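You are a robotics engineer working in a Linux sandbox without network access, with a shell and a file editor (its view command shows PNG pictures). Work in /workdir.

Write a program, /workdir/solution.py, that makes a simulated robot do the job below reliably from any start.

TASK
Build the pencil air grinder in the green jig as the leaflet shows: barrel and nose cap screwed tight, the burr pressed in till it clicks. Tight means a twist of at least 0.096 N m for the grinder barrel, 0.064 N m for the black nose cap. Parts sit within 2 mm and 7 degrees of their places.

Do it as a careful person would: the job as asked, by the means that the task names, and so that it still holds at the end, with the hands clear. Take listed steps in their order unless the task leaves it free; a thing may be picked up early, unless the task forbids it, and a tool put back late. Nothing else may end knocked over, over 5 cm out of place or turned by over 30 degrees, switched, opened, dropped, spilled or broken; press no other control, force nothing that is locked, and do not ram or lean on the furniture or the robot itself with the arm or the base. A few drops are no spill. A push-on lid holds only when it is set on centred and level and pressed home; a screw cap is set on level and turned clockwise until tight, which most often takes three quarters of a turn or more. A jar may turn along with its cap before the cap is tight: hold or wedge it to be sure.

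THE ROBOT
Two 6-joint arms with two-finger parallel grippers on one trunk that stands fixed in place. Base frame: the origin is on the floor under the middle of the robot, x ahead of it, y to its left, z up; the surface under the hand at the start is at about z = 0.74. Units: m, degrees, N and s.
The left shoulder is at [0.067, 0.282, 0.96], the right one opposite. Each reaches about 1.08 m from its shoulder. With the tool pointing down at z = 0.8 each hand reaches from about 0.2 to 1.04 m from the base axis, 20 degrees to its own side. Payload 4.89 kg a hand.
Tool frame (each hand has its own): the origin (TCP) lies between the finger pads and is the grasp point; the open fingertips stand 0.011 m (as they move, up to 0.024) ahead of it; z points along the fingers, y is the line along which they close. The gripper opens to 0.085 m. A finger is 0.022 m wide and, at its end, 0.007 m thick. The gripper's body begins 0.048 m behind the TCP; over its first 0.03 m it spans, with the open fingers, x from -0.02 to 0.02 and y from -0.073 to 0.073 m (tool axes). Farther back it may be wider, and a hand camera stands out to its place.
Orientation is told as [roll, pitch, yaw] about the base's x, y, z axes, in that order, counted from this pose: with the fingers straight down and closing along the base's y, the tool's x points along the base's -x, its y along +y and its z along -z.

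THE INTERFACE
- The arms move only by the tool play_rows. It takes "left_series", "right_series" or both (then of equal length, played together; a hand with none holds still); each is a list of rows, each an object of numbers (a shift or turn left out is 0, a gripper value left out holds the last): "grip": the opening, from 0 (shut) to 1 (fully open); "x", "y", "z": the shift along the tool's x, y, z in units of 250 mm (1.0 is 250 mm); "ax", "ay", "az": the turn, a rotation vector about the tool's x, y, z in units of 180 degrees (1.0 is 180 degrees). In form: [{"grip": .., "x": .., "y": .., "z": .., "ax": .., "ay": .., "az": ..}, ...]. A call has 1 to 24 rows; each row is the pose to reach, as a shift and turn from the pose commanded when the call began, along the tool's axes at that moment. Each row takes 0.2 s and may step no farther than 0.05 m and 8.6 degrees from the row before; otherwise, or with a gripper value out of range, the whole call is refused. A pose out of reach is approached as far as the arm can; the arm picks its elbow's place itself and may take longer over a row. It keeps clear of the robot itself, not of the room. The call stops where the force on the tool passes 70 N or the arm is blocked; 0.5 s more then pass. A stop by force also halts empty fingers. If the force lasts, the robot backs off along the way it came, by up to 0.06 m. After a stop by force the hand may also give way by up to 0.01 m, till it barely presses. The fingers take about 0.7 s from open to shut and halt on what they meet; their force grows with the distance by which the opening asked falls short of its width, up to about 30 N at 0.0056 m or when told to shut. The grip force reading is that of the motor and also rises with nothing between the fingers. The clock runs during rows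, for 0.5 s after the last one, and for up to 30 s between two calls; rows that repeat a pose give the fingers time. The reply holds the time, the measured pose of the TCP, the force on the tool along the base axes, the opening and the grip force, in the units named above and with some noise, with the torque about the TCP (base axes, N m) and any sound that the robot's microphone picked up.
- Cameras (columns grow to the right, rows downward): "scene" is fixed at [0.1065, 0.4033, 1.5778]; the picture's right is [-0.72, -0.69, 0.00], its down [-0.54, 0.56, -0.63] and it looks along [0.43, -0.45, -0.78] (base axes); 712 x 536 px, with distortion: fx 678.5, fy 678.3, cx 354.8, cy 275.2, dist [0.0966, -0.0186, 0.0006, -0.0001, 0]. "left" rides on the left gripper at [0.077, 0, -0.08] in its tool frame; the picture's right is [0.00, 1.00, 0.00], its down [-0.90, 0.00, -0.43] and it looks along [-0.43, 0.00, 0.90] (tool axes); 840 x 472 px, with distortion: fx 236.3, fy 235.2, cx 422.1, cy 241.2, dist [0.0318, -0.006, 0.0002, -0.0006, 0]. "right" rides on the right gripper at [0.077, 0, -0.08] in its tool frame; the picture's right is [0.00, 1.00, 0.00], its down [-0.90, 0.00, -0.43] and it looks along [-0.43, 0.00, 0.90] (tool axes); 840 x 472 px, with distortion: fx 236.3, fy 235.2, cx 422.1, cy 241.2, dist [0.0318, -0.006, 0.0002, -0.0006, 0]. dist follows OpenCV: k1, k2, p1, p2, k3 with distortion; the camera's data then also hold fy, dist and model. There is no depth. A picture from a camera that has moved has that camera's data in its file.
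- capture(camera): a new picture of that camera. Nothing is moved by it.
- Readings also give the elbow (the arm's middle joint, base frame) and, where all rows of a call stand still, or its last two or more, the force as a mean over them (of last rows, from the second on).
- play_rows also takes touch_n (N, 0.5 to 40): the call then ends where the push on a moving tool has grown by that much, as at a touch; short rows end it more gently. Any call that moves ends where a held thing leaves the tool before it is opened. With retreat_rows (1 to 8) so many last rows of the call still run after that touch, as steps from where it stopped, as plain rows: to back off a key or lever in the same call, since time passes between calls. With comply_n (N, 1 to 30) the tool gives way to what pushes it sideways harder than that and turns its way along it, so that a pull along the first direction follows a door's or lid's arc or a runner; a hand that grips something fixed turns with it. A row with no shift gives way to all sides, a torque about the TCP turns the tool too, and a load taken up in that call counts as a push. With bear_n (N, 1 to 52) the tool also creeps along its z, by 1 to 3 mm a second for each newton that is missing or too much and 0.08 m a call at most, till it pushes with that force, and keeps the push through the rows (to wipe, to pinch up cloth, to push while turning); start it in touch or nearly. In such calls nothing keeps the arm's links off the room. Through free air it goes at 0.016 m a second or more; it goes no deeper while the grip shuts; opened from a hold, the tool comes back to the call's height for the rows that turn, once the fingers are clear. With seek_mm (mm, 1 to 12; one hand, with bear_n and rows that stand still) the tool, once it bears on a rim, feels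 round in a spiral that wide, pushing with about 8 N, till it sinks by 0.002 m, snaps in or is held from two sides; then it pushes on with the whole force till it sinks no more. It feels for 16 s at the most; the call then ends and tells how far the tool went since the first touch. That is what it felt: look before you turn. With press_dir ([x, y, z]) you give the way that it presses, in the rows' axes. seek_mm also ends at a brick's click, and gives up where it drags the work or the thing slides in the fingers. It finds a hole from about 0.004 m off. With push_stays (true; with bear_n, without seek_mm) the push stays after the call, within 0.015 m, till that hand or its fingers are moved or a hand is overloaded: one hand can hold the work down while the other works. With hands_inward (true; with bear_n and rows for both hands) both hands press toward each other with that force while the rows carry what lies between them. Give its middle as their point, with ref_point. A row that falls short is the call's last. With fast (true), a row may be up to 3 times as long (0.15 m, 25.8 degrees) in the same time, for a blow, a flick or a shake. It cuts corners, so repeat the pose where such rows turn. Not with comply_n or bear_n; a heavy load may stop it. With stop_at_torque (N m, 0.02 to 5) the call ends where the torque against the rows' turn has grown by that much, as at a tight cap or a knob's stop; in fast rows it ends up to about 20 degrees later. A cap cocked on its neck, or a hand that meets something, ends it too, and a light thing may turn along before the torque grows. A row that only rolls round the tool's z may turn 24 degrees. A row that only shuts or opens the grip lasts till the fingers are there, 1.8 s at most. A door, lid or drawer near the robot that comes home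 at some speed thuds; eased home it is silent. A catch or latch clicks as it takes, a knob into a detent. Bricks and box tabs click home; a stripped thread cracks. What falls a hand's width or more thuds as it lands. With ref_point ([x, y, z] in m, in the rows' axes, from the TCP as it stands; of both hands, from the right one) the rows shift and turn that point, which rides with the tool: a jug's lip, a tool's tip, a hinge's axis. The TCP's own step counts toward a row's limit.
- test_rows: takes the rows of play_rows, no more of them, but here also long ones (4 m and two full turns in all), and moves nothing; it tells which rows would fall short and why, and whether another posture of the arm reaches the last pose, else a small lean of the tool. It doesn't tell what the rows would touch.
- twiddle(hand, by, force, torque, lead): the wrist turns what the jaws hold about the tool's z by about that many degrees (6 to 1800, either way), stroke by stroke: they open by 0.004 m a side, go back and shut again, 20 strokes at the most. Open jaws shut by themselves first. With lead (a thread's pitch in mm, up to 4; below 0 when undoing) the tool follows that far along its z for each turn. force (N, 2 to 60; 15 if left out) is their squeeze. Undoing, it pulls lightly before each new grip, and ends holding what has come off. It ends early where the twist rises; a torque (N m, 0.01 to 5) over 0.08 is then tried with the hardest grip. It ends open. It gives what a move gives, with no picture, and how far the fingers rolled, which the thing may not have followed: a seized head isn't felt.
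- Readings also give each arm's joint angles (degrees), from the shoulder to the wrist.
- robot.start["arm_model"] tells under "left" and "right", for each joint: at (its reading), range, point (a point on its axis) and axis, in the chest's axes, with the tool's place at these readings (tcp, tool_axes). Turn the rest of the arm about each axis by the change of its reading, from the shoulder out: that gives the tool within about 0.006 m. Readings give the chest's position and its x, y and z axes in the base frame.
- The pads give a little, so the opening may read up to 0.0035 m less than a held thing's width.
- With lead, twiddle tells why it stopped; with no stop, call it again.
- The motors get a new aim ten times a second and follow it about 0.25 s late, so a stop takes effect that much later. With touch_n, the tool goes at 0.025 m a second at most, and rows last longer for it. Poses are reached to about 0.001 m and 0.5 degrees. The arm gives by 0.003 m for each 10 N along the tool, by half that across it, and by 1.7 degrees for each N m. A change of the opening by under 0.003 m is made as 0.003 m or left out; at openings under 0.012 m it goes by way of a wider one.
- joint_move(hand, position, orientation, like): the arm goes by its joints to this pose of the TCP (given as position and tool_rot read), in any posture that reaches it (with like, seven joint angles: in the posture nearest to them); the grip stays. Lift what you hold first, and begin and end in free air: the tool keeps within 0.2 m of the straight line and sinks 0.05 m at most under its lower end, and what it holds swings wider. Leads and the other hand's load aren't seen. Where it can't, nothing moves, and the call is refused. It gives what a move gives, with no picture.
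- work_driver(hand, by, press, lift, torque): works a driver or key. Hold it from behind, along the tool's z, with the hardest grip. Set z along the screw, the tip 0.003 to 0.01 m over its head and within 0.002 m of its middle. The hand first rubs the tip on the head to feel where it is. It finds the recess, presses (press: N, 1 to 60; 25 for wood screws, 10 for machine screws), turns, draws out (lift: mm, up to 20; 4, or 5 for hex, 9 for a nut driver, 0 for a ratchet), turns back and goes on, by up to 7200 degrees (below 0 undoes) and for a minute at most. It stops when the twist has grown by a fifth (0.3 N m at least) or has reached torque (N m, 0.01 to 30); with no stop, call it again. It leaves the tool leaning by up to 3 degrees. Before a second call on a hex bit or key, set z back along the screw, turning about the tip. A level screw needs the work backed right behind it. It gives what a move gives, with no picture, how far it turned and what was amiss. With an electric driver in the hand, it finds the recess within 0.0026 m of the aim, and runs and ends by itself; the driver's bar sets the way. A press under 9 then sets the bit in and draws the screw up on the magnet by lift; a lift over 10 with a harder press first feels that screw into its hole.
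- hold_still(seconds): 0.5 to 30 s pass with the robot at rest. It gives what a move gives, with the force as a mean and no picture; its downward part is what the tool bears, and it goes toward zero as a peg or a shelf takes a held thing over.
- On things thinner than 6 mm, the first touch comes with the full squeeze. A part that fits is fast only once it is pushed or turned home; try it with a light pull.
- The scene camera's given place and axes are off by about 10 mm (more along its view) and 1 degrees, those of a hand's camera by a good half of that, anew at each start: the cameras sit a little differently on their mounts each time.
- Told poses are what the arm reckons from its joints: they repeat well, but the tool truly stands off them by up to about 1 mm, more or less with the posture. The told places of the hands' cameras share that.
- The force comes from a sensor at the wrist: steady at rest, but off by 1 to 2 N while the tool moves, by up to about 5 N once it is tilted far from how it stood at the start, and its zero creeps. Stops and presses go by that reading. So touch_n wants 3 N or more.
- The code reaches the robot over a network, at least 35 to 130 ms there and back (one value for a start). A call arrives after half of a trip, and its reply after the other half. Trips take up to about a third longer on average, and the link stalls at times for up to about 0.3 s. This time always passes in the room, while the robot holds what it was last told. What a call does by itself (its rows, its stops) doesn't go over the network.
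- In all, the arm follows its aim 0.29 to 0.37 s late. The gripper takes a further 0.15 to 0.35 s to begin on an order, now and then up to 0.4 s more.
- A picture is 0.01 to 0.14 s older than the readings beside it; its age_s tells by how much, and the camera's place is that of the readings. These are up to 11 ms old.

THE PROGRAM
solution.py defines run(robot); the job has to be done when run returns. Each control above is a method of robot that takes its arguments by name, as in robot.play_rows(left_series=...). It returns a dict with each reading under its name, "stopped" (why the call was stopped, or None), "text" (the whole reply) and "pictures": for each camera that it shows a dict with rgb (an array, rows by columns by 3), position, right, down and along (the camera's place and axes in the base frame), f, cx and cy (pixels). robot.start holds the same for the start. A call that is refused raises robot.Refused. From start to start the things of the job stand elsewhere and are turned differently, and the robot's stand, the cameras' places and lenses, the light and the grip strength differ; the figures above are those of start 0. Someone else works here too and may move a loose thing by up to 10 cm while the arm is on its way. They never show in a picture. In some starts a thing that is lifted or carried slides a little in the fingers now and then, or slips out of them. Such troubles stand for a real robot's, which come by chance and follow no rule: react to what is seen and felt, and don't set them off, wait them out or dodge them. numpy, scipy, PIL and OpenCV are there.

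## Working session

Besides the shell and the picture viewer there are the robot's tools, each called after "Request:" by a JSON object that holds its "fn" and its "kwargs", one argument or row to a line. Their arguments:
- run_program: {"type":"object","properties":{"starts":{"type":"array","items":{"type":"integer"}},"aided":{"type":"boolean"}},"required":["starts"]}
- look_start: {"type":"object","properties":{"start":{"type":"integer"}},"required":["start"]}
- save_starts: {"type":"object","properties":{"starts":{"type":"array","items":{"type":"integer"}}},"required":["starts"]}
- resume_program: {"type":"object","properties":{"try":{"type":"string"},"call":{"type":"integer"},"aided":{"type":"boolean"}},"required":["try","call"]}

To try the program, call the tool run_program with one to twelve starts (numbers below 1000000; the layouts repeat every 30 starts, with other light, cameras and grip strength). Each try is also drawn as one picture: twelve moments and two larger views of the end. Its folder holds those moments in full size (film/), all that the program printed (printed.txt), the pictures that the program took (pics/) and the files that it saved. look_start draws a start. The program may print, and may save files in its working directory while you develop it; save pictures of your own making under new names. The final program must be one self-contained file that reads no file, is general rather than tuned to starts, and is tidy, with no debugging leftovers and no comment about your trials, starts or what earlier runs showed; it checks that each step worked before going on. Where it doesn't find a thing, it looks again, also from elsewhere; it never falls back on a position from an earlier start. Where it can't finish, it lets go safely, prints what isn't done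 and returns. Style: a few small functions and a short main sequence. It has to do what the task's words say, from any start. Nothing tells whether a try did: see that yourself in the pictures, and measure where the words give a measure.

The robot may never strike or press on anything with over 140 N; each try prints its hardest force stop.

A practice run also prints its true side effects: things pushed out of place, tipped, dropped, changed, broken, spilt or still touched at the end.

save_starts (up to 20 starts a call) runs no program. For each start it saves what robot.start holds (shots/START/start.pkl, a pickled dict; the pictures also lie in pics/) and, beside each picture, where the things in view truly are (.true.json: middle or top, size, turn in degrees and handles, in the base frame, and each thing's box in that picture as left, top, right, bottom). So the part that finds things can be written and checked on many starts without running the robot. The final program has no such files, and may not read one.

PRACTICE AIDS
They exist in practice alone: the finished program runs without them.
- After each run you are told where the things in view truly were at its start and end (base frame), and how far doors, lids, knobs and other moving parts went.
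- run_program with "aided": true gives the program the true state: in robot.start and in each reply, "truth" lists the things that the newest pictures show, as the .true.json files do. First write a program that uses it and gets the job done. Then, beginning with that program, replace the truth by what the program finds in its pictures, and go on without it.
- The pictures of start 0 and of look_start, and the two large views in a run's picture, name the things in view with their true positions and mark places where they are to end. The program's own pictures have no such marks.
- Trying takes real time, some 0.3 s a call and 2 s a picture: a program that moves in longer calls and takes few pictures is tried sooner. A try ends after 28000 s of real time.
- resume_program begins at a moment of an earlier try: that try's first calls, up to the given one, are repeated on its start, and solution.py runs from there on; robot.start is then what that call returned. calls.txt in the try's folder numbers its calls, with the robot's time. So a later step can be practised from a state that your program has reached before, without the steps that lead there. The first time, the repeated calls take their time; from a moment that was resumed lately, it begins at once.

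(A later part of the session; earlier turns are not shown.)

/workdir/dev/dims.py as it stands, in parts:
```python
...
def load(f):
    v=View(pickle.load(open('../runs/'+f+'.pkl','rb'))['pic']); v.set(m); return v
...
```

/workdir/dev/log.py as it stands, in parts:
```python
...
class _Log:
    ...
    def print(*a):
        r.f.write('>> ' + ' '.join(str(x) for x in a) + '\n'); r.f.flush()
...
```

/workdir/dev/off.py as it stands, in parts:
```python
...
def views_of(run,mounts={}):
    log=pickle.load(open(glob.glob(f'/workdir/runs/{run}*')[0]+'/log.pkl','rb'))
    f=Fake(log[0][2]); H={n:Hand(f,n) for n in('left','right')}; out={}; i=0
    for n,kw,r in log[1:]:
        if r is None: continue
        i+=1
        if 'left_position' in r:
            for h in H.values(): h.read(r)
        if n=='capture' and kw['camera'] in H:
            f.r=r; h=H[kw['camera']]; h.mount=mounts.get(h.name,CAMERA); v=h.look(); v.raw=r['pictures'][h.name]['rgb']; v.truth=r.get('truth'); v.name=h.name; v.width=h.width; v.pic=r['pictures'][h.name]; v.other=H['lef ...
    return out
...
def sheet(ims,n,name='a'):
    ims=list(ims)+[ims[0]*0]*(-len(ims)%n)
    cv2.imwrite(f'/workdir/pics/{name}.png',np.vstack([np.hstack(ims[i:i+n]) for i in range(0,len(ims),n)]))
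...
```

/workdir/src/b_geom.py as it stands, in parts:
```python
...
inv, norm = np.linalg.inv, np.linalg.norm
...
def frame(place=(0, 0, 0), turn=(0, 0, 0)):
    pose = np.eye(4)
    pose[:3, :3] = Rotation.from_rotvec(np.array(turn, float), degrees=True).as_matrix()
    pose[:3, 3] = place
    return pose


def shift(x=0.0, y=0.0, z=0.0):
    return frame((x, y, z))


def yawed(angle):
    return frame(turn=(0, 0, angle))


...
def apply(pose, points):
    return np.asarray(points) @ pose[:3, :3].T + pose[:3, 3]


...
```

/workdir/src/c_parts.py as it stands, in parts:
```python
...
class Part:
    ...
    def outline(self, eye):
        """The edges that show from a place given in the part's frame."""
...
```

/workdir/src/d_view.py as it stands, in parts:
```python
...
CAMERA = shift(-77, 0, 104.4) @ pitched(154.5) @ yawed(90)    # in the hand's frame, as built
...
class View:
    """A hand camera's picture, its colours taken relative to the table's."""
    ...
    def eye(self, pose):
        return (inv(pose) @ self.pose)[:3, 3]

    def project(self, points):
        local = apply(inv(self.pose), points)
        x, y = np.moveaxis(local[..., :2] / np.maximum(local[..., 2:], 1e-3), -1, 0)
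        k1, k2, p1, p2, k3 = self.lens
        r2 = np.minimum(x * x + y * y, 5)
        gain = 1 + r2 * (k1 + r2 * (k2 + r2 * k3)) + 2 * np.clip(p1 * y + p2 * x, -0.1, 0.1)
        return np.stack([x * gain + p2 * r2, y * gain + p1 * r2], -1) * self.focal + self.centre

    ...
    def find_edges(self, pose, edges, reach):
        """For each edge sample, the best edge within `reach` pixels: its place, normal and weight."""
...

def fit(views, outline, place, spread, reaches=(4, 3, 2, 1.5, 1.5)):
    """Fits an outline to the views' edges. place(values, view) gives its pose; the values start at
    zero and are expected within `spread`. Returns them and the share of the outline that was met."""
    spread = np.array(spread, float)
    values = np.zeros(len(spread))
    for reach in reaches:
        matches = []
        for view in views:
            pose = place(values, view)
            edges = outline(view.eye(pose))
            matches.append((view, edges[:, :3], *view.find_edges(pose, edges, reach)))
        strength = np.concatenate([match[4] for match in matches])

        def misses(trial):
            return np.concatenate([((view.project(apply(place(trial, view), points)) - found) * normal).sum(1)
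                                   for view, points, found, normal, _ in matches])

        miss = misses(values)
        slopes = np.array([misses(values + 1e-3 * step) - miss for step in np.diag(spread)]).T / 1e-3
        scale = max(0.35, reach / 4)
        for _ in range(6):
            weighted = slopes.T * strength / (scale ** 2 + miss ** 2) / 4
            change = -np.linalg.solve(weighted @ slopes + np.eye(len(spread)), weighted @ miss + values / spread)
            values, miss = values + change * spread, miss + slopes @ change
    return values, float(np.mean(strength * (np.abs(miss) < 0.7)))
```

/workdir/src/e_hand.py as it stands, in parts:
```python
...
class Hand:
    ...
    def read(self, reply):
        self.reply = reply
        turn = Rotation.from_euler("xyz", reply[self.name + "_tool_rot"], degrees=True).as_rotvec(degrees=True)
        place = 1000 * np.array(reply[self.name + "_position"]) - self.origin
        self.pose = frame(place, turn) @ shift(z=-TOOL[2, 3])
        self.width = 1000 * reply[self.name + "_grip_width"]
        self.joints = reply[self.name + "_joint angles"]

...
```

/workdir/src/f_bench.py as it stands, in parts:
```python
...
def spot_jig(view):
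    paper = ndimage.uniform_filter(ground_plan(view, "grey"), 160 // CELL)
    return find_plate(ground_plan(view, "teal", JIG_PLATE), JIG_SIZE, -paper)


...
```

Request:
{"fn": "run_program", "kwargs": {
  "starts": [6,7,14,15,27,1,9,11,19,21,10,17],
  "aided": true
}}

```text
start 6: the program ran to its end; ended at 121 s after 83 calls; force stops 0; side effects: none; picture: runs/009_start6/film.png
truly, at the start (base frame, m): inlet stem middle [0.615, -0.165, 0.75], turned 80.0 degrees; green seal middle [0.492, 0.282, 0.763], turned -114.0 degrees; ribbed throttle sleeve middle [0.524, 0.208, 0.771], turned -114.0 degrees; green seal middle [0.447, 0.182, 0.763], turned -114.0 degrees; red end plate middle [0.66, 0.296, 0.747], turned 172.0 degrees; vaned rotor middle [0.502, 0.157, 0.793], turned -114.0 degrees; brass liner middle [0.546, 0.258, 0.775], turned -114.0 degrees; blue-sealed bearing middle [0.472, -0.129, 0.765], turned -94.0 degrees; white silencer middle [0.532, -0.133, 0.768], turned -94.0 degrees; grinder barrel middle [0.525, -0.243, 0.797], turned -94.0 degrees; black nose cap middle [0.465, -0.239, 0.769], turned -94.0 degrees; golden burr middle [0.469, -0.184, 0.772], turned -94.0 degrees; left parts board middle [0.497, 0.22, 0.752], turned -114.0 degrees; leaflet middle [0.752, -0.071, 0.873], turned -90.0 degrees; right parts board middle [0.499, -0.186, 0.752], turned -94.0 degrees
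truly, at the end (base frame, m): inlet stem middle [0.615, -0.165, 0.75], turned 80.0 degrees; green seal middle [0.492, 0.282, 0.763], turned -114.0 degrees; ribbed throttle sleeve middle [0.524, 0.208, 0.771], turned -114.0 degrees; green seal middle [0.447, 0.182, 0.763], turned -114.0 degrees; red end plate middle [0.66, 0.296, 0.747], turned 172.0 degrees; vaned rotor middle [0.502, 0.157, 0.793], turned -114.0 degrees; brass liner middle [0.546, 0.258, 0.775], turned -114.0 degrees; blue-sealed bearing middle [0.472, -0.129, 0.765], turned -94.0 degrees; white silencer middle [0.532, -0.133, 0.768], turned -94.0 degrees; grinder barrel middle [0.525, -0.243, 0.797], turned -94.0 degrees; black nose cap middle [0.465, -0.239, 0.769], turned -94.0 degrees; golden burr middle [0.469, -0.184, 0.772], turned -94.0 degrees; right parts board middle [0.499, -0.186, 0.752], turned -94.0 degrees; leaflet middle [0.752, -0.071, 0.873], turned -90.0 degrees; left parts board middle [0.497, 0.22, 0.752], turned -114.0 degrees
real 153 cpu 2

start 7: the program ran to its end; ended at 118 s after 83 calls; force stops 0; side effects: none; picture: runs/009_start7/film.png
truly, at the start (base frame, m): inlet stem middle [0.717, -0.046, 0.75], turned 57.0 degrees; green seal middle [0.561, 0.178, 0.763], turned -63.0 degrees; ribbed throttle sleeve middle [0.64, 0.156, 0.771], turned -63.0 degrees; green seal middle [0.611, 0.08, 0.763], turned -63.0 degrees; red end plate middle [0.834, 0.115, 0.747], turned 72.0 degrees; vaned rotor middle [0.665, 0.107, 0.793], turned -63.0 degrees; brass liner middle [0.615, 0.205, 0.775], turned -63.0 degrees; blue-sealed bearing middle [0.771, -0.121, 0.765], turned -122.0 degrees; white silencer middle [0.822, -0.154, 0.768],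 turned -122.0 degrees; grinder barrel middle [0.763, -0.246, 0.797], turned -122.0 degrees; black nose cap middle [0.712, -0.214, 0.769], turned -122.0 degrees; golden burr middle [0.742, -0.168, 0.772], turned -122.0 degrees; right parts board middle [0.767, -0.184, 0.752], turned -122.0 degrees; left parts board middle [0.613, 0.142, 0.752], turned -63.0 degrees
truly, at the end (base frame, m): inlet stem middle [0.717, -0.046, 0.75], turned 57.0 degrees; green seal middle [0.561, 0.178, 0.763], turned -63.0 degrees; ribbed throttle sleeve middle [0.64, 0.156, 0.771], turned -63.0 degrees; green seal middle [0.611, 0.08, 0.763], turned -63.0 degrees; red end plate middle [0.834, 0.115, 0.747], turned 72.0 degrees; vaned rotor middle [0.665, 0.107, 0.793], turned -63.0 degrees; brass liner middle [0.615, 0.205, 0.775], turned -63.0 degrees; white silencer middle [0.822, -0.154, 0.768], turned -122.0 degrees; grinder barrel middle [0.763, -0.246, 0.797], turned -122.0 degrees; black nose cap middle [0.712, -0.214, 0.769], turned -122.0 degrees; golden burr middle [0.742, -0.168, 0.772], turned -122.0 degrees; right parts board middle [0.767, -0.184, 0.752], turned -122.0 degrees; left parts board middle [0.613, 0.142, 0.752], turned -63.0 degrees
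real 149 cpu 2

start 14: the program ran to its end; ended at 121 s after 83 calls; force stops 0; side effects: none; picture: runs/009_start14/film.png
truly, at the start (base frame, m): inlet stem middle [0.744, -0.121, 0.75], turned 72.0 degrees; green seal middle [0.568, 0.224, 0.763], turned -88.0 degrees; ribbed throttle sleeve middle [0.63, 0.171, 0.771], turned -88.0 degrees; green seal middle [0.572, 0.114, 0.763], turned -88.0 degrees; red end plate middle [0.703, 0.041, 0.747], turned -122.0 degrees; vaned rotor middle [0.632, 0.116, 0.793], turned -88.0 degrees; brass liner middle [0.628, 0.226, 0.775], turned -88.0 degrees; blue-sealed bearing middle [0.628, -0.164, 0.765], turned -76.0 degrees; white silencer middle [0.686, -0.15, 0.768], turned -76.0 degrees; grinder barrel middle [0.713, -0.256, 0.797], turned -76.0 degrees; black nose cap middle [0.655, -0.271, 0.769], turned -76.0 degrees; golden burr middle [0.641, -0.218, 0.772], turned -76.0 degrees; left parts board middle [0.6, 0.17, 0.752], turned -88.0 degrees; right parts board middle [0.67, -0.21, 0.752], turned -76.0 degrees
truly, at the end (base frame, m): inlet stem middle [0.744, -0.121, 0.75], turned 72.0 degrees; green seal middle [0.568, 0.224, 0.763], turned -88.0 degrees; ribbed throttle sleeve middle [0.63, 0.171, 0.771], turned -88.0 degrees; green seal middle [0.572, 0.114, 0.763], turned -88.0 degrees; red end plate middle [0.703, 0.041, 0.747], turned -122.0 degrees; vaned rotor middle [0.632, 0.116, 0.793], turned -88.0 degrees; brass liner middle [0.628, 0.226, 0.775], turned -88.0 degrees; blue-sealed bearing middle [0.628, -0.164, 0.765], turned -76.0 degrees; white silencer middle [0.686, -0.15, 0.768], turned -76.0 degrees; grinder barrel middle [0.713, -0.256, 0.797],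 turned -76.0 degrees; black nose cap middle [0.655, -0.271, 0.769], turned -76.0 degrees; golden burr middle [0.641, -0.218, 0.772], turned -76.0 degrees; right parts board middle [0.67, -0.21, 0.752], turned -76.0 degrees; left parts board middle [0.6, 0.17, 0.752], turned -88.0 degrees
real 147 cpu 2

start 15: the program ran to its end; ended at 115 s after 83 calls; force stops 0; side effects: none; picture: runs/009_start15/film.png
truly, at the start (base frame, m): inlet stem middle [0.747, 0.128, 0.754], turned -91.0 degrees; green seal middle [0.679, 0.283, 0.763], turned -82.0 degrees; ribbed throttle sleeve middle [0.746, 0.237, 0.771], turned -82.0 degrees; green seal middle [0.694, 0.174, 0.763], turned -82.0 degrees; red end plate middle [0.812, 0.343, 0.747], turned 137.0 degrees; vaned rotor middle [0.754, 0.182, 0.793], turned -82.0 degrees; brass liner middle [0.739, 0.291, 0.775], turned -82.0 degrees; blue-sealed bearing middle [0.701, -0.124, 0.765], turned -101.0 degrees; white silencer middle [0.76, -0.136, 0.768], turned -101.0 degrees; grinder barrel middle [0.739, -0.244, 0.797], turned -101.0 degrees; black nose cap middle [0.68, -0.232, 0.769], turned -101.0 degrees; golden burr middle [0.691, -0.178, 0.772], turned -101.0 degrees; left parts board middle [0.716, 0.233, 0.752], turned -82.0 degrees; right parts board middle [0.72, -0.184, 0.752], turned -101.0 degrees
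truly, at the end (base frame, m): inlet stem middle [0.747, 0.128, 0.754], turned -91.0 degrees; green seal middle [0.679, 0.283, 0.763], turned -82.0 degrees; ribbed throttle sleeve middle [0.746, 0.237, 0.771], turned -82.0 degrees; green seal middle [0.694, 0.174, 0.763], turned -82.0 degrees; red end plate middle [0.812, 0.343, 0.747], turned 137.0 degrees; vaned rotor middle [0.754, 0.182, 0.793], turned -82.0 degrees; brass liner middle [0.739, 0.291, 0.775], turned -82.0 degrees; blue-sealed bearing middle [0.701, -0.124, 0.765], turned -101.0 degrees; white silencer middle [0.76, -0.136, 0.768], turned -101.0 degrees; grinder barrel middle [0.739, -0.244, 0.797], turned -101.0 degrees; black nose cap middle [0.68, -0.232, 0.769], turned -101.0 degrees; golden burr middle [0.691, -0.178, 0.772], turned -101.0 degrees; right parts board middle [0.72, -0.184, 0.752], turned -101.0 degrees; left parts board middle [0.716, 0.233, 0.752], turned -82.0 degrees
real 140 cpu 2

start 27: the program ran to its end; ended at 79 s after 52 calls; force stops 0; side effects: none; picture: runs/009_start27/film.png
truly, at the start (base frame, m): inlet stem middle [0.841, -0.027, 0.75], turned -94.0 degrees; green seal middle [0.624, 0.188, 0.763], turned -71.0 degrees; ribbed throttle sleeve middle [0.699, 0.156, 0.771], turned -71.0 degrees; green seal middle [0.66, 0.084, 0.763], turned -71.0 degrees; red end plate middle [0.822, 0.16, 0.747], turned 153.0 degrees; vaned rotor middle [0.716, 0.104, 0.793], turned -71.0 degrees; brass liner middle [0.681, 0.208, 0.775], turned -71.0 degrees; blue-sealed bearing middle [0.677, -0.16, 0.765], turned -120.0 degrees; white silencer middle [0.729, -0.191, 0.768], turned -120.0 degrees; grinder barrel middle [0.674, -0.286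, 0.797], turned -120.0 degrees; black nose cap middle [0.622, -0.255, 0.769], turned -120.0 degrees; golden burr middle [0.65, -0.208, 0.772], turned -120.0 degrees; left parts board middle [0.67, 0.146, 0.752], turned -71.0 degrees; right parts board middle [0.675, -0.223, 0.752], turned -120.0 degrees
truly, at the end (base frame, m): inlet stem middle [0.841, -0.027, 0.75], turned -94.0 degrees; green seal middle [0.624, 0.188, 0.763], turned -71.0 degrees; ribbed throttle sleeve middle [0.699, 0.156, 0.771], turned -71.0 degrees; green seal middle [0.66, 0.084, 0.763], turned -71.0 degrees; red end plate middle [0.822, 0.16, 0.747], turned 153.0 degrees; vaned rotor middle [0.716, 0.104, 0.793], turned -71.0 degrees; brass liner middle [0.681, 0.208, 0.775], turned -71.0 degrees; blue-sealed bearing middle [0.677, -0.16, 0.765], turned -120.0 degrees; white silencer middle [0.729, -0.191, 0.768], turned -120.0 degrees; grinder barrel middle [0.674, -0.286, 0.797], turned -120.0 degrees; black nose cap middle [0.622, -0.255, 0.769], turned -120.0 degrees; golden burr middle [0.65, -0.208, 0.772], turned -120.0 degrees; left parts board middle [0.67, 0.146, 0.752], turned -71.0 degrees; right parts board middle [0.675, -0.223, 0.752], turned -120.0 degrees; leaflet middle [1.022, 0.077, 0.873], turned -95.0 degrees
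Traceback (most recent call last):
  File "solution.py", line 485, in run
    try: _run(r)
         ~~~~^^^
  File "solution.py", line 433, in run
    jig = calibrate(h, jig)
  File "solution.py", line 412, in calibrate
    raise Trouble("the jig is not where it was seen")
<run_path>.Trouble: the jig is not where it was seen

real 107 cpu 2

start 1: the program ran to its end; ended at 120 s after 83 calls; force stops 0; side effects: none; picture: runs/009_start1/film.png
truly, at the start (base frame, m): inlet stem middle [0.703, 0.099, 0.772], turned 20.0 degrees; green seal middle [0.461, 0.178, 0.763], turned -85.0 degrees; ribbed throttle sleeve middle [0.526, 0.129, 0.771], turned -85.0 degrees; green seal middle [0.471, 0.069, 0.763], turned -85.0 degrees; red end plate middle [0.699, 0.293, 0.747], turned -155.0 degrees; vaned rotor middle [0.531, 0.074, 0.793], turned -85.0 degrees; brass liner middle [0.521, 0.184, 0.775], turned -85.0 degrees; blue-sealed bearing middle [0.627, -0.163, 0.765], turned -74.0 degrees; white silencer middle [0.684, -0.147, 0.768], turned -74.0 degrees; grinder barrel middle [0.714, -0.252, 0.797], turned -74.0 degrees; black nose cap middle [0.657, -0.269, 0.769], turned -74.0 degrees; golden burr middle [0.642, -0.216, 0.772], turned -74.0 degrees; left parts board middle [0.496, 0.126, 0.752], turned -85.0 degrees; right parts board middle [0.671, -0.208, 0.752], turned -74.0 degrees; leaflet middle [0.896, 0.038, 0.873], turned -80.0 degrees
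truly, at the end (base frame, m): inlet stem middle [0.703, 0.099, 0.772], turned 20.0 degrees; green seal middle [0.461, 0.178, 0.763], turned -85.0 degrees; ribbed throttle sleeve middle [0.526, 0.129, 0.771], turned -85.0 degrees; green seal middle [0.471, 0.069, 0.763], turned -85.0 degrees; red end plate middle [0.699, 0.293, 0.747], turned -155.0 degrees; vaned rotor middle [0.531, 0.074, 0.793], turned -85.0 degrees; brass liner middle [0.521, 0.184, 0.775], turned -85.0 degrees; blue-sealed bearing middle [0.627, -0.163, 0.765], turned -74.0 degrees; white silencer middle [0.684, -0.147, 0.768], turned -74.0 degrees; grinder barrel middle [0.714, -0.252, 0.797], turned -74.0 degrees; black nose cap middle [0.657, -0.269, 0.769], turned -74.0 degrees; golden burr middle [0.642, -0.216, 0.772], turned -74.0 degrees; right parts board middle [0.671, -0.208, 0.752], turned -74.0 degrees; left parts board middle [0.496, 0.126, 0.752], turned -85.0 degrees
real 150 cpu 2

start 9: the program ran to its end; ended at 114 s after 83 calls; force stops 0; side effects: none; picture: runs/009_start9/film.png
truly, at the start (base frame, m): inlet stem middle [0.752, -0.324, 0.772], turned -171.0 degrees; green seal middle [0.573, 0.181, 0.763], turned -119.0 degrees; ribbed throttle sleeve middle [0.598, 0.104, 0.771], turned -119.0 degrees; green seal middle [0.519, 0.085, 0.763], turned -119.0 degrees; red end plate middle [0.622, 0.196, 0.747], turned -4.0 degrees; vaned rotor middle [0.571, 0.056, 0.793], turned -119.0 degrees; brass liner middle [0.625, 0.152, 0.775], turned -119.0 degrees; blue-sealed bearing middle [0.583, -0.167, 0.765], turned -105.0 degrees; white silencer middle [0.641, -0.183, 0.768], turned -105.0 degrees; grinder barrel middle [0.612,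 -0.289, 0.797], turned -105.0 degrees; black nose cap middle [0.554, -0.273, 0.769], turned -105.0 degrees; golden burr middle [0.569, -0.22, 0.772], turned -105.0 degrees; right parts board middle [0.598, -0.228, 0.752], turned -105.0 degrees; left parts board middle [0.572, 0.119, 0.752], turned -119.0 degrees; leaflet middle [0.982, 0.037, 0.873], turned -88.0 degrees
truly, at the end (base frame, m): inlet stem middle [0.752, -0.324, 0.772], turned -171.0 degrees; green seal middle [0.573, 0.181, 0.763], turned -119.0 degrees; ribbed throttle sleeve middle [0.598, 0.104, 0.771], turned -119.0 degrees; green seal middle [0.519, 0.085, 0.763], turned -119.0 degrees; red end plate middle [0.622, 0.196, 0.747], turned -4.0 degrees; vaned rotor middle [0.571, 0.056, 0.793], turned -119.0 degrees; brass liner middle [0.625, 0.152, 0.775], turned -119.0 degrees; blue-sealed bearing middle [0.583, -0.167, 0.765], turned -105.0 degrees; white silencer middle [0.641, -0.183, 0.768], turned -105.0 degrees; grinder barrel middle [0.612, -0.289, 0.797], turned -105.0 degrees; black nose cap middle [0.554, -0.273, 0.769], turned -105.0 degrees; golden burr middle [0.569, -0.22, 0.772], turned -105.0 degrees; right parts board middle [0.598, -0.228, 0.752], turned -105.0 degrees; left parts board middle [0.572, 0.119, 0.752], turned -119.0 degrees
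real 141 cpu 2

start 11: the program ran to its end; ended at 82 s after 52 calls; force stops 0; side effects: none; picture: runs/009_start11/film.png
truly, at the start (base frame, m): inlet stem middle [0.679, 0.114, 0.772], turned 106.0 degrees; green seal middle [0.7, 0.275, 0.763], turned -60.0 degrees; ribbed throttle sleeve middle [0.78, 0.258, 0.771], turned -60.0 degrees; green seal middle [0.756, 0.18, 0.763], turned -60.0 degrees; red end plate middle [0.873, -0.005, 0.747], turned 10.0 degrees; vaned rotor middle [0.807, 0.21, 0.793], turned -60.0 degrees; brass liner middle [0.752, 0.306, 0.775], turned -60.0 degrees; blue-sealed bearing middle [0.66, -0.121, 0.765], turned -124.0 degrees; white silencer middle [0.71, -0.154, 0.768], turned -124.0 degrees; grinder barrel middle [0.649, -0.246, 0.797], turned -124.0 degrees; black nose cap middle [0.599, -0.212, 0.769], turned -124.0 degrees; golden burr middle [0.63, -0.167, 0.772], turned -124.0 degrees; right parts board middle [0.655, -0.183, 0.752], turned -124.0 degrees; left parts board middle [0.754, 0.243, 0.752], turned -60.0 degrees; leaflet middle [1.01, -0.006, 0.873], turned -86.0 degrees
truly, at the end (base frame, m): inlet stem middle [0.679, 0.114, 0.772], turned 106.0 degrees; green seal middle [0.7, 0.275, 0.763], turned -60.0 degrees; ribbed throttle sleeve middle [0.78, 0.258, 0.771], turned -60.0 degrees; green seal middle [0.756, 0.18, 0.763], turned -60.0 degrees; red end plate middle [0.873, -0.005, 0.747], turned 10.0 degrees; vaned rotor middle [0.807, 0.21, 0.793], turned -60.0 degrees; brass liner middle [0.752, 0.306, 0.775], turned -60.0 degrees; blue-sealed bearing middle [0.66, -0.121, 0.765], turned -124.0 degrees; white silencer middle [0.71, -0.154, 0.768], turned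 -124.0 degrees; grinder barrel middle [0.649, -0.246, 0.797], turned -124.0 degrees; black nose cap middle [0.599, -0.212, 0.769], turned -124.0 degrees; golden burr middle [0.63, -0.167, 0.772], turned -124.0 degrees; left parts board middle [0.754, 0.243, 0.752], turned -60.0 degrees; right parts board middle [0.655, -0.183, 0.752], turned -124.0 degrees; leaflet middle [1.01, -0.006, 0.873], turned -86.0 degrees
Traceback (most recent call last):
  File "solution.py", line 485, in run
    try: _run(r)
         ~~~~^^^
  File "solution.py", line 433, in run
    jig = calibrate(h, jig)
  File "solution.py", line 412, in calibrate
    raise Trouble("the jig is not where it was seen")
<run_path>.Trouble: the jig is not where it was seen

real 108 cpu 2

start 19: the program ran to its end; ended at 113 s after 83 calls; force stops 0; side effects: none; picture: runs/009_start19/film.png
truly, at the start (base frame, m): inlet stem middle [0.475, -0.22, 0.772], turned -122.0 degrees; green seal middle [0.436, 0.058, 0.763], turned -129.0 degrees; ribbed throttle sleeve middle [0.448, -0.022, 0.771], turned -129.0 degrees; green seal middle [0.367, -0.027, 0.763], turned -129.0 degrees; red end plate middle [0.641, 0.092, 0.747], turned 1.0 degrees; vaned rotor middle [0.413, -0.065, 0.793], turned -129.0 degrees; brass liner middle [0.483, 0.02, 0.775], turned -129.0 degrees; blue-sealed bearing middle [0.523, -0.214, 0.765], turned -88.0 degrees; white silencer middle [0.583, -0.213, 0.768], turned -88.0 degrees; grinder barrel middle [0.586, -0.323, 0.797], turned -88.0 degrees; black nose cap middle [0.527, -0.324, 0.769], turned -88.0 degrees; golden burr middle [0.525, -0.269, 0.772], turned -88.0 degrees; left parts board middle [0.425, -0.003, 0.752], turned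 -129.0 degrees; right parts board middle [0.555, -0.268, 0.752], turned -88.0 degrees; leaflet middle [0.798, -0.072, 0.873], turned -86.0 degrees
truly, at the end (base frame, m): inlet stem middle [0.475, -0.22, 0.772], turned -122.0 degrees; green seal middle [0.436, 0.058, 0.763], turned -129.0 degrees; ribbed throttle sleeve middle [0.448, -0.022, 0.771], turned -129.0 degrees; green seal middle [0.367, -0.027, 0.763], turned -129.0 degrees; red end plate middle [0.641, 0.092, 0.747], turned 1.0 degrees; vaned rotor middle [0.413, -0.065, 0.793], turned -129.0 degrees; brass liner middle [0.483, 0.02, 0.775], turned -129.0 degrees; blue-sealed bearing middle [0.523, -0.214, 0.765], turned -88.0 degrees; white silencer middle [0.583, -0.213, 0.768], turned -88.0 degrees; grinder barrel middle [0.586, -0.323, 0.797], turned -88.0 degrees; black nose cap middle [0.527, -0.324, 0.769], turned -88.0 degrees; golden burr middle [0.525, -0.269, 0.772], turned -88.0 degrees; right parts board middle [0.555, -0.268, 0.752], turned -88.0 degrees; leaflet middle [0.798, -0.072, 0.873], turned -86.0 degrees; left parts board middle [0.425, -0.003, 0.752], turned -129.0 degrees
real 148 cpu 2

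start 21: the program ran to its end; ended at 120 s after 83 calls; force stops 0; side effects: none; picture: runs/009_start21/film.png
truly, at the start (base frame, m): inlet stem middle [0.725, -0.216, 0.772], turned 123.0 degrees; green seal middle [0.524, 0.271, 0.763], turned -105.0 degrees; ribbed throttle sleeve middle [0.568, 0.202, 0.771], turned -105.0 degrees; green seal middle [0.496, 0.164, 0.763], turned -105.0 degrees; red end plate middle [0.616, 0.358, 0.747], turned -37.0 degrees; vaned rotor middle [0.554, 0.149, 0.793], turned -105.0 degrees; brass liner middle [0.582, 0.256, 0.775], turned -105.0 degrees; blue-sealed bearing middle [0.553, -0.118, 0.765], turned -63.0 degrees; white silencer middle [0.607, -0.091, 0.768], turned -63.0 degrees; grinder barrel middle [0.656, -0.189, 0.797], turned -63.0 degrees; black nose cap middle [0.603, -0.216, 0.769], turned -63.0 degrees; golden burr middle [0.578, -0.167, 0.772], turned -63.0 degrees; left parts board middle [0.539, 0.21, 0.752], turned -105.0 degrees; right parts board middle [0.605, -0.154, 0.752], turned -63.0 degrees; leaflet middle [0.865, 0.151, 0.873], turned -97.0 degrees
truly, at the end (base frame, m): inlet stem middle [0.725, -0.216, 0.772], turned 123.0 degrees; green seal middle [0.524, 0.271, 0.763], turned -105.0 degrees; ribbed throttle sleeve middle [0.568, 0.202, 0.771], turned -105.0 degrees; green seal middle [0.496, 0.164, 0.763], turned -105.0 degrees; red end plate middle [0.616, 0.358, 0.747], turned -37.0 degrees; vaned rotor middle [0.554, 0.149, 0.793], turned -105.0 degrees; brass liner middle [0.582, 0.256, 0.775], turned -105.0 degrees; blue-sealed bearing middle [0.553, -0.118, 0.765], turned -63.0 degrees; white silencer middle [0.607, -0.091, 0.768], turned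 -63.0 degrees; grinder barrel middle [0.656, -0.189, 0.797], turned -63.0 degrees; black nose cap middle [0.603, -0.216, 0.769], turned -63.0 degrees; golden burr middle [0.578, -0.167, 0.772], turned -63.0 degrees; right parts board middle [0.605, -0.154, 0.752], turned -63.0 degrees; left parts board middle [0.539, 0.21, 0.752], turned -105.0 degrees
real 142 cpu 2

start 10: the program ran to its end; ended at 118 s after 83 calls; force stops 0; side effects: none; picture: runs/009_start10/film.png
truly, at the start (base frame, m): inlet stem middle [0.596, 0.013, 0.78], turned -116.0 degrees; green seal middle [0.58, 0.215, 0.763], turned -83.0 degrees; ribbed throttle sleeve middle [0.646, 0.168, 0.771], turned -83.0 degrees; green seal middle [0.594, 0.106, 0.763], turned -83.0 degrees; red end plate middle [0.516, 0.18, 0.747], turned -23.0 degrees; vaned rotor middle [0.654, 0.114, 0.793], turned -83.0 degrees; brass liner middle [0.639, 0.223, 0.775], turned -83.0 degrees; blue-sealed bearing middle [0.582, -0.164, 0.765], turned -81.0 degrees; white silencer middle [0.641, -0.155, 0.768], turned -81.0 degrees; grinder barrel middle [0.658, -0.263, 0.797], turned -81.0 degrees; black nose cap middle [0.599, -0.273, 0.769], turned -81.0 degrees; golden burr middle [0.591, -0.218, 0.772], turned -81.0 degrees; right parts board middle [0.62, -0.214, 0.752], turned -81.0 degrees; left parts board middle [0.617, 0.165, 0.752], turned -83.0 degrees; leaflet middle [0.825, -0.005, 0.873], turned -90.0 degrees
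truly, at the end (base frame, m): inlet stem middle [0.596, 0.013, 0.78], turned -115.0 degrees; green seal middle [0.58, 0.215, 0.763], turned -83.0 degrees; ribbed throttle sleeve middle [0.646, 0.168, 0.771], turned -83.0 degrees; green seal middle [0.594, 0.106, 0.763], turned -83.0 degrees; red end plate middle [0.516, 0.18, 0.747], turned -23.0 degrees; vaned rotor middle [0.654, 0.114, 0.793], turned -83.0 degrees; brass liner middle [0.639, 0.223, 0.775], turned -83.0 degrees; blue-sealed bearing middle [0.582, -0.164, 0.765], turned -81.0 degrees; white silencer middle [0.641, -0.155, 0.768], turned -81.0 degrees; grinder barrel middle [0.658, -0.263, 0.797], turned -81.0 degrees; black nose cap middle [0.599, -0.273, 0.769], turned -81.0 degrees; golden burr middle [0.591, -0.218, 0.772], turned -81.0 degrees; right parts board middle [0.62, -0.214, 0.752], turned -81.0 degrees; left parts board middle [0.617, 0.165, 0.752], turned -83.0 degrees
real 153 cpu 3

start 17: the program ran to its end; ended at 123 s after 83 calls; force stops 0; side effects: none; picture: runs/009_start17/film.png
truly, at the start (base frame, m): inlet stem middle [0.553, 0.073, 0.78], turned 160.0 degrees; green seal middle [0.428, 0.304, 0.763], turned -121.0 degrees; ribbed throttle sleeve middle [0.45, 0.226, 0.771], turned -121.0 degrees; green seal middle [0.371, 0.21, 0.763], turned -121.0 degrees; red end plate middle [0.46, -0.02, 0.747], turned 23.0 degrees; vaned rotor middle [0.422, 0.179, 0.793], turned -121.0 degrees; brass liner middle [0.479, 0.273, 0.775], turned -121.0 degrees; blue-sealed bearing middle [0.414, -0.169, 0.765], turned -53.0 degrees; white silencer middle [0.462, -0.133, 0.768], turned -53.0 degrees; grinder barrel middle [0.529, -0.22, 0.797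], turned -53.0 degrees; black nose cap middle [0.481, -0.257, 0.769], turned -53.0 degrees; golden burr middle [0.448, -0.213, 0.772], turned -53.0 degrees; right parts board middle [0.472, -0.195, 0.752], turned -53.0 degrees; leaflet middle [0.827, -0.007, 0.873], turned -94.0 degrees; left parts board middle [0.425, 0.242, 0.752], turned -121.0 degrees
truly, at the end (base frame, m): inlet stem middle [0.553, 0.073, 0.78], turned 160.0 degrees; green seal middle [0.428, 0.304, 0.763], turned -121.0 degrees; ribbed throttle sleeve middle [0.45, 0.226, 0.771], turned -121.0 degrees; green seal middle [0.371, 0.21, 0.763], turned -121.0 degrees; red end plate middle [0.46, -0.02, 0.747], turned 23.0 degrees; vaned rotor middle [0.422, 0.179, 0.793], turned -121.0 degrees; brass liner middle [0.479, 0.273, 0.775], turned -121.0 degrees; blue-sealed bearing middle [0.414, -0.169, 0.765], turned -53.0 degrees; white silencer middle [0.462, -0.133, 0.768], turned -53.0 degrees; grinder barrel middle [0.529, -0.22, 0.797], turned -53.0 degrees; black nose cap middle [0.481, -0.257, 0.769], turned -53.0 degrees; golden burr middle [0.448, -0.213, 0.772], turned -53.0 degrees; right parts board middle [0.472, -0.195, 0.752], turned -53.0 degrees; left parts board middle [0.425, 0.242, 0.752], turned -121.0 degrees
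real 158 cpu 2
```

```bash
cd /workdir; for d in runs/009*; do echo $d $(grep -E '^>> (calib|rise)' $d/trace.txt | sed -E 's/>> //; s/([0-9]\.[0-9]{2})[0-9]+/\1/g; s/ +/ /g' | tr '\n' ' '); done; grep -E "^>> (\{|err)" runs/009_start1/trace.txt | cut -c1-500; sed -n '/#34 /,$p' runs/009_start27/trace.txt | grep -v capture | cut -c1-120 | head -14
```

```text
runs/009_start1 calib right [ 0.03 3.27 -4.57 0.23 0.07 -0.06 -1.9 2.96 -0.04] 0.47 rise 0.40 calib left [-1.13 -1.21 -3.16 -0.05 0.57 0.36 -3.87 2.92 0.06] 0.41 rise 0.40
runs/009_start10 calib right [ 2.07 4.71 -1.05 0.43 0.03 0.51 -0.61 5.08 -0.04] 0.93 rise 0.10 calib left [ 6.44 1.9 -0.16 0.23 -0.01 -0.28 0.19 4.89 0.11] 0.88 rise 1.00
runs/009_start11 calib right [-4.79 1.42 8.75 0.03 -0.09 -0.45 2.44 -6.69 -0.01] 0.93 rise -0.59 calib left [ 2.78 0.22 10.29 0.32 0.21 0.61 1.7 -6.89 0.13] 0.97
runs/009_start14 calib right [-3.4 6.42 -8.56 -0.24 0.16 0.06 5.78 -3.3 0.01] 0.95 rise 3.65e-05 calib left [-1.2 -8.02 4.23 -0.14 0.81 -0.02 5.4 -3.17 0.2 ] 0.91 rise 7.31e-05
runs/009_start15 calib right [ 4.26 3.24 -9.44 0.51 -0.58 -0.09 -0.38 3.15 -0.1 ] 0.93 rise 0.10 calib left [-0.16 6.89 -4.23 0.1 -0.37 -0.83 -0.79 2.58 -0.03] 0.91 rise 0.20
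runs/009_start17 calib right [ 1.75 -0.69 -2.22 0.9 0.26 -0.14 -8.1 2.62 0.13] 0.89 rise 0.10 calib left [ -1.98 0.57 -12.8 -2.21 0.48 0.26 -3.56 3.72 0.02] 0.40 rise 0.50
runs/009_start19 calib right [ 1.34 1.12 -0.24 -0.39 -0.27 0.41 2.17 0.88 -0. ] 0.94 rise 0.10 calib left [ 4.49 1.18 5.54 -0.38 0.9 -0.47 2.67 1.49 -0.1 ] 0.91 rise 0.60
runs/009_start21 calib right [ 1.39 3.77 -4.66 0.37 0.21 -0.06 -4.1 3.2 0.11] 0.91 rise 0.30 calib left [ 1.03 4.03 11.69 0.25 0. -0.36 -3.96 3.07 -0.04] 0.91 rise 0.10
runs/009_start27 calib right [-1.38 -1.8 -5.91 -0.1 0.26 -0.22 -1.02 -0.51 0.13] 0.95 rise -0.20 calib left [ 5.87 -0.84 -1.51 -0.14 -0.41 0.55 -0.26 -1.18 -0.15] 0.98
runs/009_start6 calib right [-2.29 -2.12 -9.58 0. -0.2 -0.34 -7.98 -2.81 -0.05] 0.92 rise 0.40 calib left [-0.69 -2.76 -2.11 0.36 0.11 -0.13 -8.51 -3.02 0.17] 0.92 rise 0.10
runs/009_start7 calib right [-0.91 3.87 -1.63 0.01 0.01 0.16 5.49 -0.59 -0.02] 0.96 rise -0.49 calib left [-3.49 2.86 -1.6 0.14 0.04 0.52 5.47 -0.63 0.03] 0.94 rise -0.59
runs/009_start9 calib right [1.57 7.24 3.45 0.36 0.2 0.4 5.92 2.88 0.1 ] 0.95 rise 0.40 calib left [-1.98 -1.3 -6.43 1.35 0.04 -0.14 1.71 1.31 -0.42] 0.48 rise -0.39
>> {'stopped': None, 'text': 'every row is in reach', 'every row is in reach': '', 'pictures': {}}
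>> {'stopped': None, 'text': 'right hand would fall short: row 2 (row 2: joint 3 at its end (1 is at the shoulder); short by 0.371 m and 0.0 degrees; no clear posture reaches the last pose from here)', 'right hand would fall short': 'row 2 (row 2: joint 3 at its end (1 is at the shoulder); short by 0.371 m and 0.0 degrees; no clear posture reaches the last pose from here)', 'pictures': {}}
>> {'stopped': None, 'text': 'every row is in reach', 'every row is in reach': '', 'pictures': {}}
>> {'stopped': None, 'text': 'right hand would fall short: row 2 (row 2: joint 6 at its end (1 is at the shoulder); short by 0.001 m and 31.0 degrees; another posture of the arm reaches the last pose)', 'right hand would fall short': 'row 2 (row 2: joint 6 at its end (1 is at the shoulder); short by 0.001 m and 31.0 degrees; another posture of the arm reaches the last pose)', 'pictures': {}}
>> err [-0.04  0.44  0.1 ] [ 0.1  0.1 -0.1]
>> err [0.06 0.04 0.3 ] [ 0.1  0.1 -0.1]
>> err [0.06 0.14 0.  ] [ 0.1  0.1 -0.1]
>> err [ 0.26 -0.06 -0.1 ] [ 0.1  0.1 -0.1]
>> err [-0.14  0.34  0.2 ] [ 0.1  0.1 -0.1]
>> err [-0.24  0.04  0.4 ] [ 0.1  0.1 -0.1]
>> err [-0.24  0.14  0.4 ] [ 0.1  0.1 -0.1]
>> err [0.   0.24 0.3 ] [ 0.1 -0.  -0.1]
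>> err [0.06 0.14 0.3 ] [ 0.1  0.1 -0.1]
>> err [-0.34 -0.36  0.  ] [ 0.1  0.1 -0.1]
>> err [-0.34  0.14 -0.1 ] [ 0.1  0.1 -0.1]
>> err [0.6  0.54 0.  ] [ 0.1 -0.  -0.1]
#34  right_=16 t50.7 r [819.5, -44.7, 1076.4] [-0.6, -0.4, 83.9] F[0.3, 0.3, 0.1] T[-0.04, 0.04, 0.01] w84.7 g0.1 right 
#35  left_s=15 t54.1 l [746.4, 20.1, 1061.8] [-0.7, -2.4, -3.9] F[-37.6, 20.0, -4.4] T[-0.68, -1.99, -2.33] w83.3 g0.0 l
#37  left_s=5 t55.1 l [746.9, 20.0, 1060.6] [-0.8, -2.7, -4.2] F[-38.0, 21.1, -3.2] T[-0.86, -2.03, -2.36] w83.3 g0.0 le
#39  left_s=12 t58.2 l [708.0, 83.2, 981.8] [0.6, 0.1, 81.0] F[0.2, -0.7, -0.1] T[0.09, 0.02, -0.02] w85.1 g0.0 
#41  left_s=4 t59.9 l [706.0, 1.0, 940.5] [0.6, 0.0, 81.0] F[-0.1, -0.9, 0.3] T[0.13, -0.01, 0.0] w85.1 g0.1 
#43  left_s=12 t62.8 l [713.1, -3.4, 926.3] [0.4, 0.5, 3.7] F[-0.1, -0.5, 0.6] T[0.06, -0.01, -0.02] w85.1 g0.0 left han
#45  left_s=12 t63.8 l [713.1, -3.5, 926.4] [0.4, 0.5, 3.3] F[0.2, -0.7, 0.3] T[0.09, 0.03, -0.01] w85.1 g0.0 left hand 
#47  left_s=4 t64.7 l [713.1, -3.6, 926.4] [0.4, 0.5, 3.3] F[0.4, -0.8, 0.4] T[0.1, 0.05, -0.01] w85.1 g0.0 left hand ou
>> calib left [ 5.87 -0.84 -1.51 -0.14 -0.41  0.55 -0.26 -1.18 -0.15] 0.980191256830601
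#49  left_s=10 t67.7 l [648.9, 6.3, 925.6] [0.3, 0.1, 74.0] F[0.6, -0.5, -0.7] T[0.09, 0.09, -0.01] w20.0 g0.0 
#50  left_s=3 t69.0 l [655.5, 15.0, 849.9] [0.6, 0.1, 66.8] F[-0.1, -0.5, -0.3] T[0.08, -0.02, 0.0] w20.0 g0.1 
#51  left_s=24 touch_=3 t74.4 l [655.4, 14.9, 835.9] [0.6, 0.0, 66.9] F[0.1, -0.6, 0.6] T[0.08, 0.0, 0.0] w20.0 g0.1 
#52  left_s=17 touch_=3 t78.5 l [655.5, 14.3, 825.5] [0.6, 0.0, 66.9] F[0.3, -0.1, 0.4] T[0.02, 0.04, 0.0] w20.0 g0.1 
>> Traceback (most recent call last):
```

```bash
cd /workdir && grep -E "hand " runs/009_start27/trace.txt | cut -c1-520 | head -4; sed -n '/#28 /,/#34/p' runs/009_start27/trace.txt | cut -c1-110; grep -E "hand " runs/009_start11/trace.txt | cut -c1-420 | head -2; grep -c "hand " runs/009*/trace.txt | tr '\n' ' '; python -c "
import pickle
l=pickle.load(open('/workdir/runs/009_start27/log.pkl','rb'))
for i in range(27,36):
    if 'right_joint angles' in l[i][2]: print(i,l[i][2]['right_joint angles'],l[i][2]['right_tool_rot'])"
```

```text
#29  right_=17 t45.9 r [827.2, 30.9, 962.9] [-0.3, -0.3, 83.5] F[0.1, 0.1, 0.2] T[-0.02, 0.02, 0.01] w35.2 g0.0 right hand out of reach, approached as far as the arm can: row 13 (row 13: joint 3 at its end (1 is at the shoulder); short by 0.023 m and 7.0 degrees)
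#34  right_=16 t50.7 r [819.5, -44.7, 1076.4] [-0.6, -0.4, 83.9] F[0.3, 0.3, 0.1] T[-0.04, 0.04, 0.01] w84.7 g0.1 right hand out of reach, approached as far as the arm can: row 2 (row 2: joint 3 at its end (1 is at the shoulder); short by 0.021 m and 0.0 degrees)
#35  left_s=15 t54.1 l [746.4, 20.1, 1061.8] [-0.7, -2.4, -3.9] F[-37.6, 20.0, -4.4] T[-0.68, -1.99, -2.33] w83.3 g0.0 left hand out of reach, approached as far as the arm can: row 13 (row 13: the arm would meet the other arm; short by 0.016 m and 0.0 degrees)
#37  left_s=5 t55.1 l [746.9, 20.0, 1060.6] [-0.8, -2.7, -4.2] F[-38.0, 21.1, -3.2] T[-0.86, -2.03, -2.36] w83.3 g0.0 left hand out of reach, approached as far as the arm can: row 1 (row 1: the arm would meet the other arm; short by 0.038 m and 0.0 degrees)
#28 capture camera=right  
#29  right_=17 t45.9 r [827.2, 30.9, 962.9] [-0.3, -0.3, 83.5] F[0.1, 0.1, 0.2] T[-0.02, 0.02, 0.01] w35.2 g0.
#30 capture camera=right  
#31  right_=3 t47.5 r [821.1, -43.9, 954.4] [-0.2, -0.2, 83.9] F[0.6, 0.4, 0.5] T[-0.06, 0.07, 0.01] w35.2 g0.
#32 capture camera=right  
#33  right_=4 t49.0 r [821.0, -43.6, 1036.1] [-0.2, -0.2, 83.9] F[0.1, 0.0, 0.3] T[0.01, 0.01, 0.0] w35.2 g0.0
#34  right_=16 t50.7 r [819.5, -44.7, 1076.4] [-0.6, -0.4, 83.9] F[0.3, 0.3, 0.1] T[-0.04, 0.04, 0.01] w84.7 g
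#5  right_=4 t10.9 r [782.5, 30.8, 1064.0] [0.1, -0.2, -0.1] F[-0.2, -0.1, 0.5] T[0.01, -0.02, 0.0] w85.1 g0.1 right hand out of reach, approached as far as the arm can: row 3 (row 3: joint 3 at its end (1 is at the shoulder); short by 0.004 m and 0.0 degrees)
#29  right_=17 t46.4 r [830.7, 26.2, 963.1] [-0.3, -0.3, 71.2] F[-0.2, -0.2, 0.2] T[0.04, -0.02, 0.01] w35.2 g0.1 right hand out of reach, approached as far as the arm can: row 11 (row 11: joint 3 at its end (1 is at the shoulder); short by 0.013 m and 4.0 degrees)
runs/009_start1/trace.txt:4 runs/009_start10/trace.txt:4 runs/009_start11/trace.txt:5 runs/009_start14/trace.txt:4 runs/009_start15/trace.txt:4 runs/009_start17/trace.txt:4 runs/009_start19/trace.txt:4 runs/009_start21/trace.txt:4 runs/009_start27/trace.txt:7 runs/009_start6/trace.txt:4 runs/009_start7/trace.txt:4 runs/009_start9/trace.txt:4 27 [8.3, 24.3, 0.0, 87.0, 111.3, 90.0, 8.5] [0.0, 0.0, -0.2]
29 [21.8, 69.3, 0.0, 6.8, 76.5, 89.9, -61.7] [-0.3, -0.3, 83.5]
31 [17.2, 54.4, 0.0, 37.4, 92.0, 89.9, -66.7] [-0.2, -0.2, 83.9]
33 [17.2, 56.3, 0.0, 21.6, 78.2, 89.9, -66.7] [-0.2, -0.2, 83.9]
34 [17.2, 61.5, 0.0, 5.4, 67.5, 89.9, -66.7] [-0.6, -0.4, 83.9]
35 [15.7, 63.4, 0.0, 1.4, 63.9, 88.2, -69.9] [1.5, -1.4, 85.5]
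```

```bash
cd /workdir && python - <<'E'
p='src/d_view.py'; s=open(p).read()
s=s[:s.index('def fit(')]+'''def fit(views, outline, place, spread, reaches=(4, 3, 2, 1.5, 1.5), poses=None):
    """Fits an outline to the views' edges, first looked for at the given poses. place(values, view)
    gives its pose; the values are expected within `spread` of zero. Returns them and the share of
    the outline that was met."""
    spread = np.array(spread, float)
    values = np.zeros(len(spread))
    for reach in reaches:
        matches = []
        for view, pose in zip(views, poses or [place(values, view) for view in views]):
            edges = outline(view.eye(pose))
            matches.append((view, edges[:, :3], *view.find_edges(pose, edges, reach)))
        strength, poses = np.concatenate([match[4] for match in matches]), None

        def misses(trial):
            return np.concatenate([((view.project(apply(place(trial, view), points)) - found) * normal).sum(1)
                                   for view, points, found, normal, _ in matches])

        miss = misses(values)
        slopes = np.array([misses(values + 1e-3 * step) - miss for step in np.diag(spread)]).T / 1e-3
        for _ in range(8):
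            scale = max(0.35, reach / 4, np.median(abs(miss)))
            weighted = slopes.T * strength / (scale ** 2 + miss ** 2) / 4
            change = -np.linalg.solve(weighted @ slopes + np.eye(len(spread)), weighted @ miss + values / spread)
            values, miss = values + change * spread, miss + slopes @ change
    return values, float(np.mean(strength * (abs(miss) < 0.7)))

'''
open(p,'w').write(s)
E
cat >> dev/off.py <<'E'

def kept(run):
    d=f'/workdir/runs/{run}/'; log=[l for l in pickle.load(open(d+'log.pkl','rb')) if l[2] is not None]; out=[]
    for tag,name,n,hp,mount,origin in pickle.load(open(d+'keep.pkl','rb')):
        r=log[n][2]; v=View(r['pictures'][name],hp,mount); v.raw=r['pictures'][name]['rgb']; v.tag,v.name,v.n,v.origin=tag,name,n,origin
        v.truth=r.get('truth'); v.truth0=log[0][2].get('truth'); out.append(v)
    return out
E
cat > dev/t2.py <<'E'
from off import *
for s in [1,9,17,10,14,21]:
    V=views_of(f'009_start{s}/'); ks=sorted(V); K={v.n:v for v in kept(f'009_start{s}')}
    o=[v for v in K.values() if v.tag=='high'][0].origin-(620,0,740)
    for name in('right','left'):
        views=[V[k] for k in ks if k not in K and V[k].name==name]
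        for v in views: v.hand_pose=inv(frame(o))@v.hand_pose
        def place(values, view):
            view.mount = CAMERA @ frame(values[:3], values[3:6])
            return shift(*values[6:8]) @ yawed(values[8])
        seen=[spot_jig(v) for v in views]
        print(s,name,np.array([m for m,_ in seen]),*fit(views, jig_outline, place, [8] * 3 + [0.7] * 3 + [8, 8, 4], (7, 6, 4, 3, 2, 1.5, 1.5),[p for _,p in seen]))
E
sed -i "s#glob.glob(f'/workdir/runs/{run}\*')\[0\]+'/log.pkl'#glob.glob(f'/workdir/runs/{run}'+'*'*(run[-1]!='/'))[0]+'/log.pkl'#" dev/off.py; cd dev; python t2.py
```

```text
1 right [0.78 0.76 0.66 0.79 0.79 0.77] [ -0.35  -7.95  -9.89   0.27   0.18  -0.05 -14.47   3.07   0.03] 0.9282700421940928
1 left [0.77 0.76 0.73 0.8  0.81 0.81] [ -1.2   -0.86  -2.75   0.06   0.59   0.34 -14.16   2.95   0.01] 0.9314285714285714
9 right [0.81 0.83 0.77 0.84 0.84 0.81] [1.58 7.24 3.45 0.36 0.19 0.4  5.92 2.88 0.1 ] 0.9542349726775956
9 left [0.73 0.75 0.74 0.78 0.77 0.77] [ 2.21 -3.56 -6.74  0.75  0.05 -0.17  5.88  2.16 -0.23] 0.8907103825136612
17 right [0.75 0.76 0.68 0.77 0.71 0.75] [ 1.75 -0.69 -2.22  0.9   0.26 -0.14 -8.1   2.62  0.13] 0.8929292053432512
17 left [0.68 0.66 0.64 0.71 0.64 0.73] [-2.77  4.01 -6.34 -0.52 -0.71  0.05 -7.95  3.   -0.12] 0.9204993203650379
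10 right [0.68 0.66 0.63 0.69 0.66 0.68] [ 2.08  4.72 -1.04  0.43  0.03  0.51 -0.61  5.08 -0.04] 0.9311374381981021
10 left [0.62 0.65 0.73 0.7  0.66 0.67] [ 6.47  1.9  -0.15  0.24 -0.02 -0.29  0.19  4.89  0.07] 0.8898076664160107
14 right [0.75 0.74 0.64 0.76 0.75 0.72] [-3.41  6.42 -8.56 -0.24  0.16  0.06  5.78 -3.3   0.01] 0.9590163934426229
14 left [0.79 0.78 0.79 0.82 0.83 0.83] [-1.21 -8.03  4.23 -0.14  0.81 -0.02  5.4  -3.17  0.21] 0.9180327868852459
21 right [0.74 0.76 0.7  0.77 0.78 0.75] [ 1.4   3.77 -4.66  0.37  0.21 -0.06 -4.1   3.2   0.1 ] 0.9183391003460207
21 left [0.78 0.76 0.76 0.8  0.83 0.79] [ 1.03  4.03 11.7   0.26  0.   -0.36 -3.96  3.07  0.07] 0.911578947368421
```

```bash
cd /workdir/dev && cat > t3.py <<'E'
from off import *
ims=[]
for s,tag,name,k in [(14,'high2','right',0),(10,'high2','left',0),(6,'station','right',0),(15,'station','left',0),(19,'station','right',1),(7,'station','right',1)]:
    v=[v for v in kept(f'009_start{s}') if v.tag==tag and v.name==name][k]
    ims.append(v.raw[::-1,::-1,::-1].copy())
sheet(ims,2)
E
python t3.py
```

```text
(no output)
```

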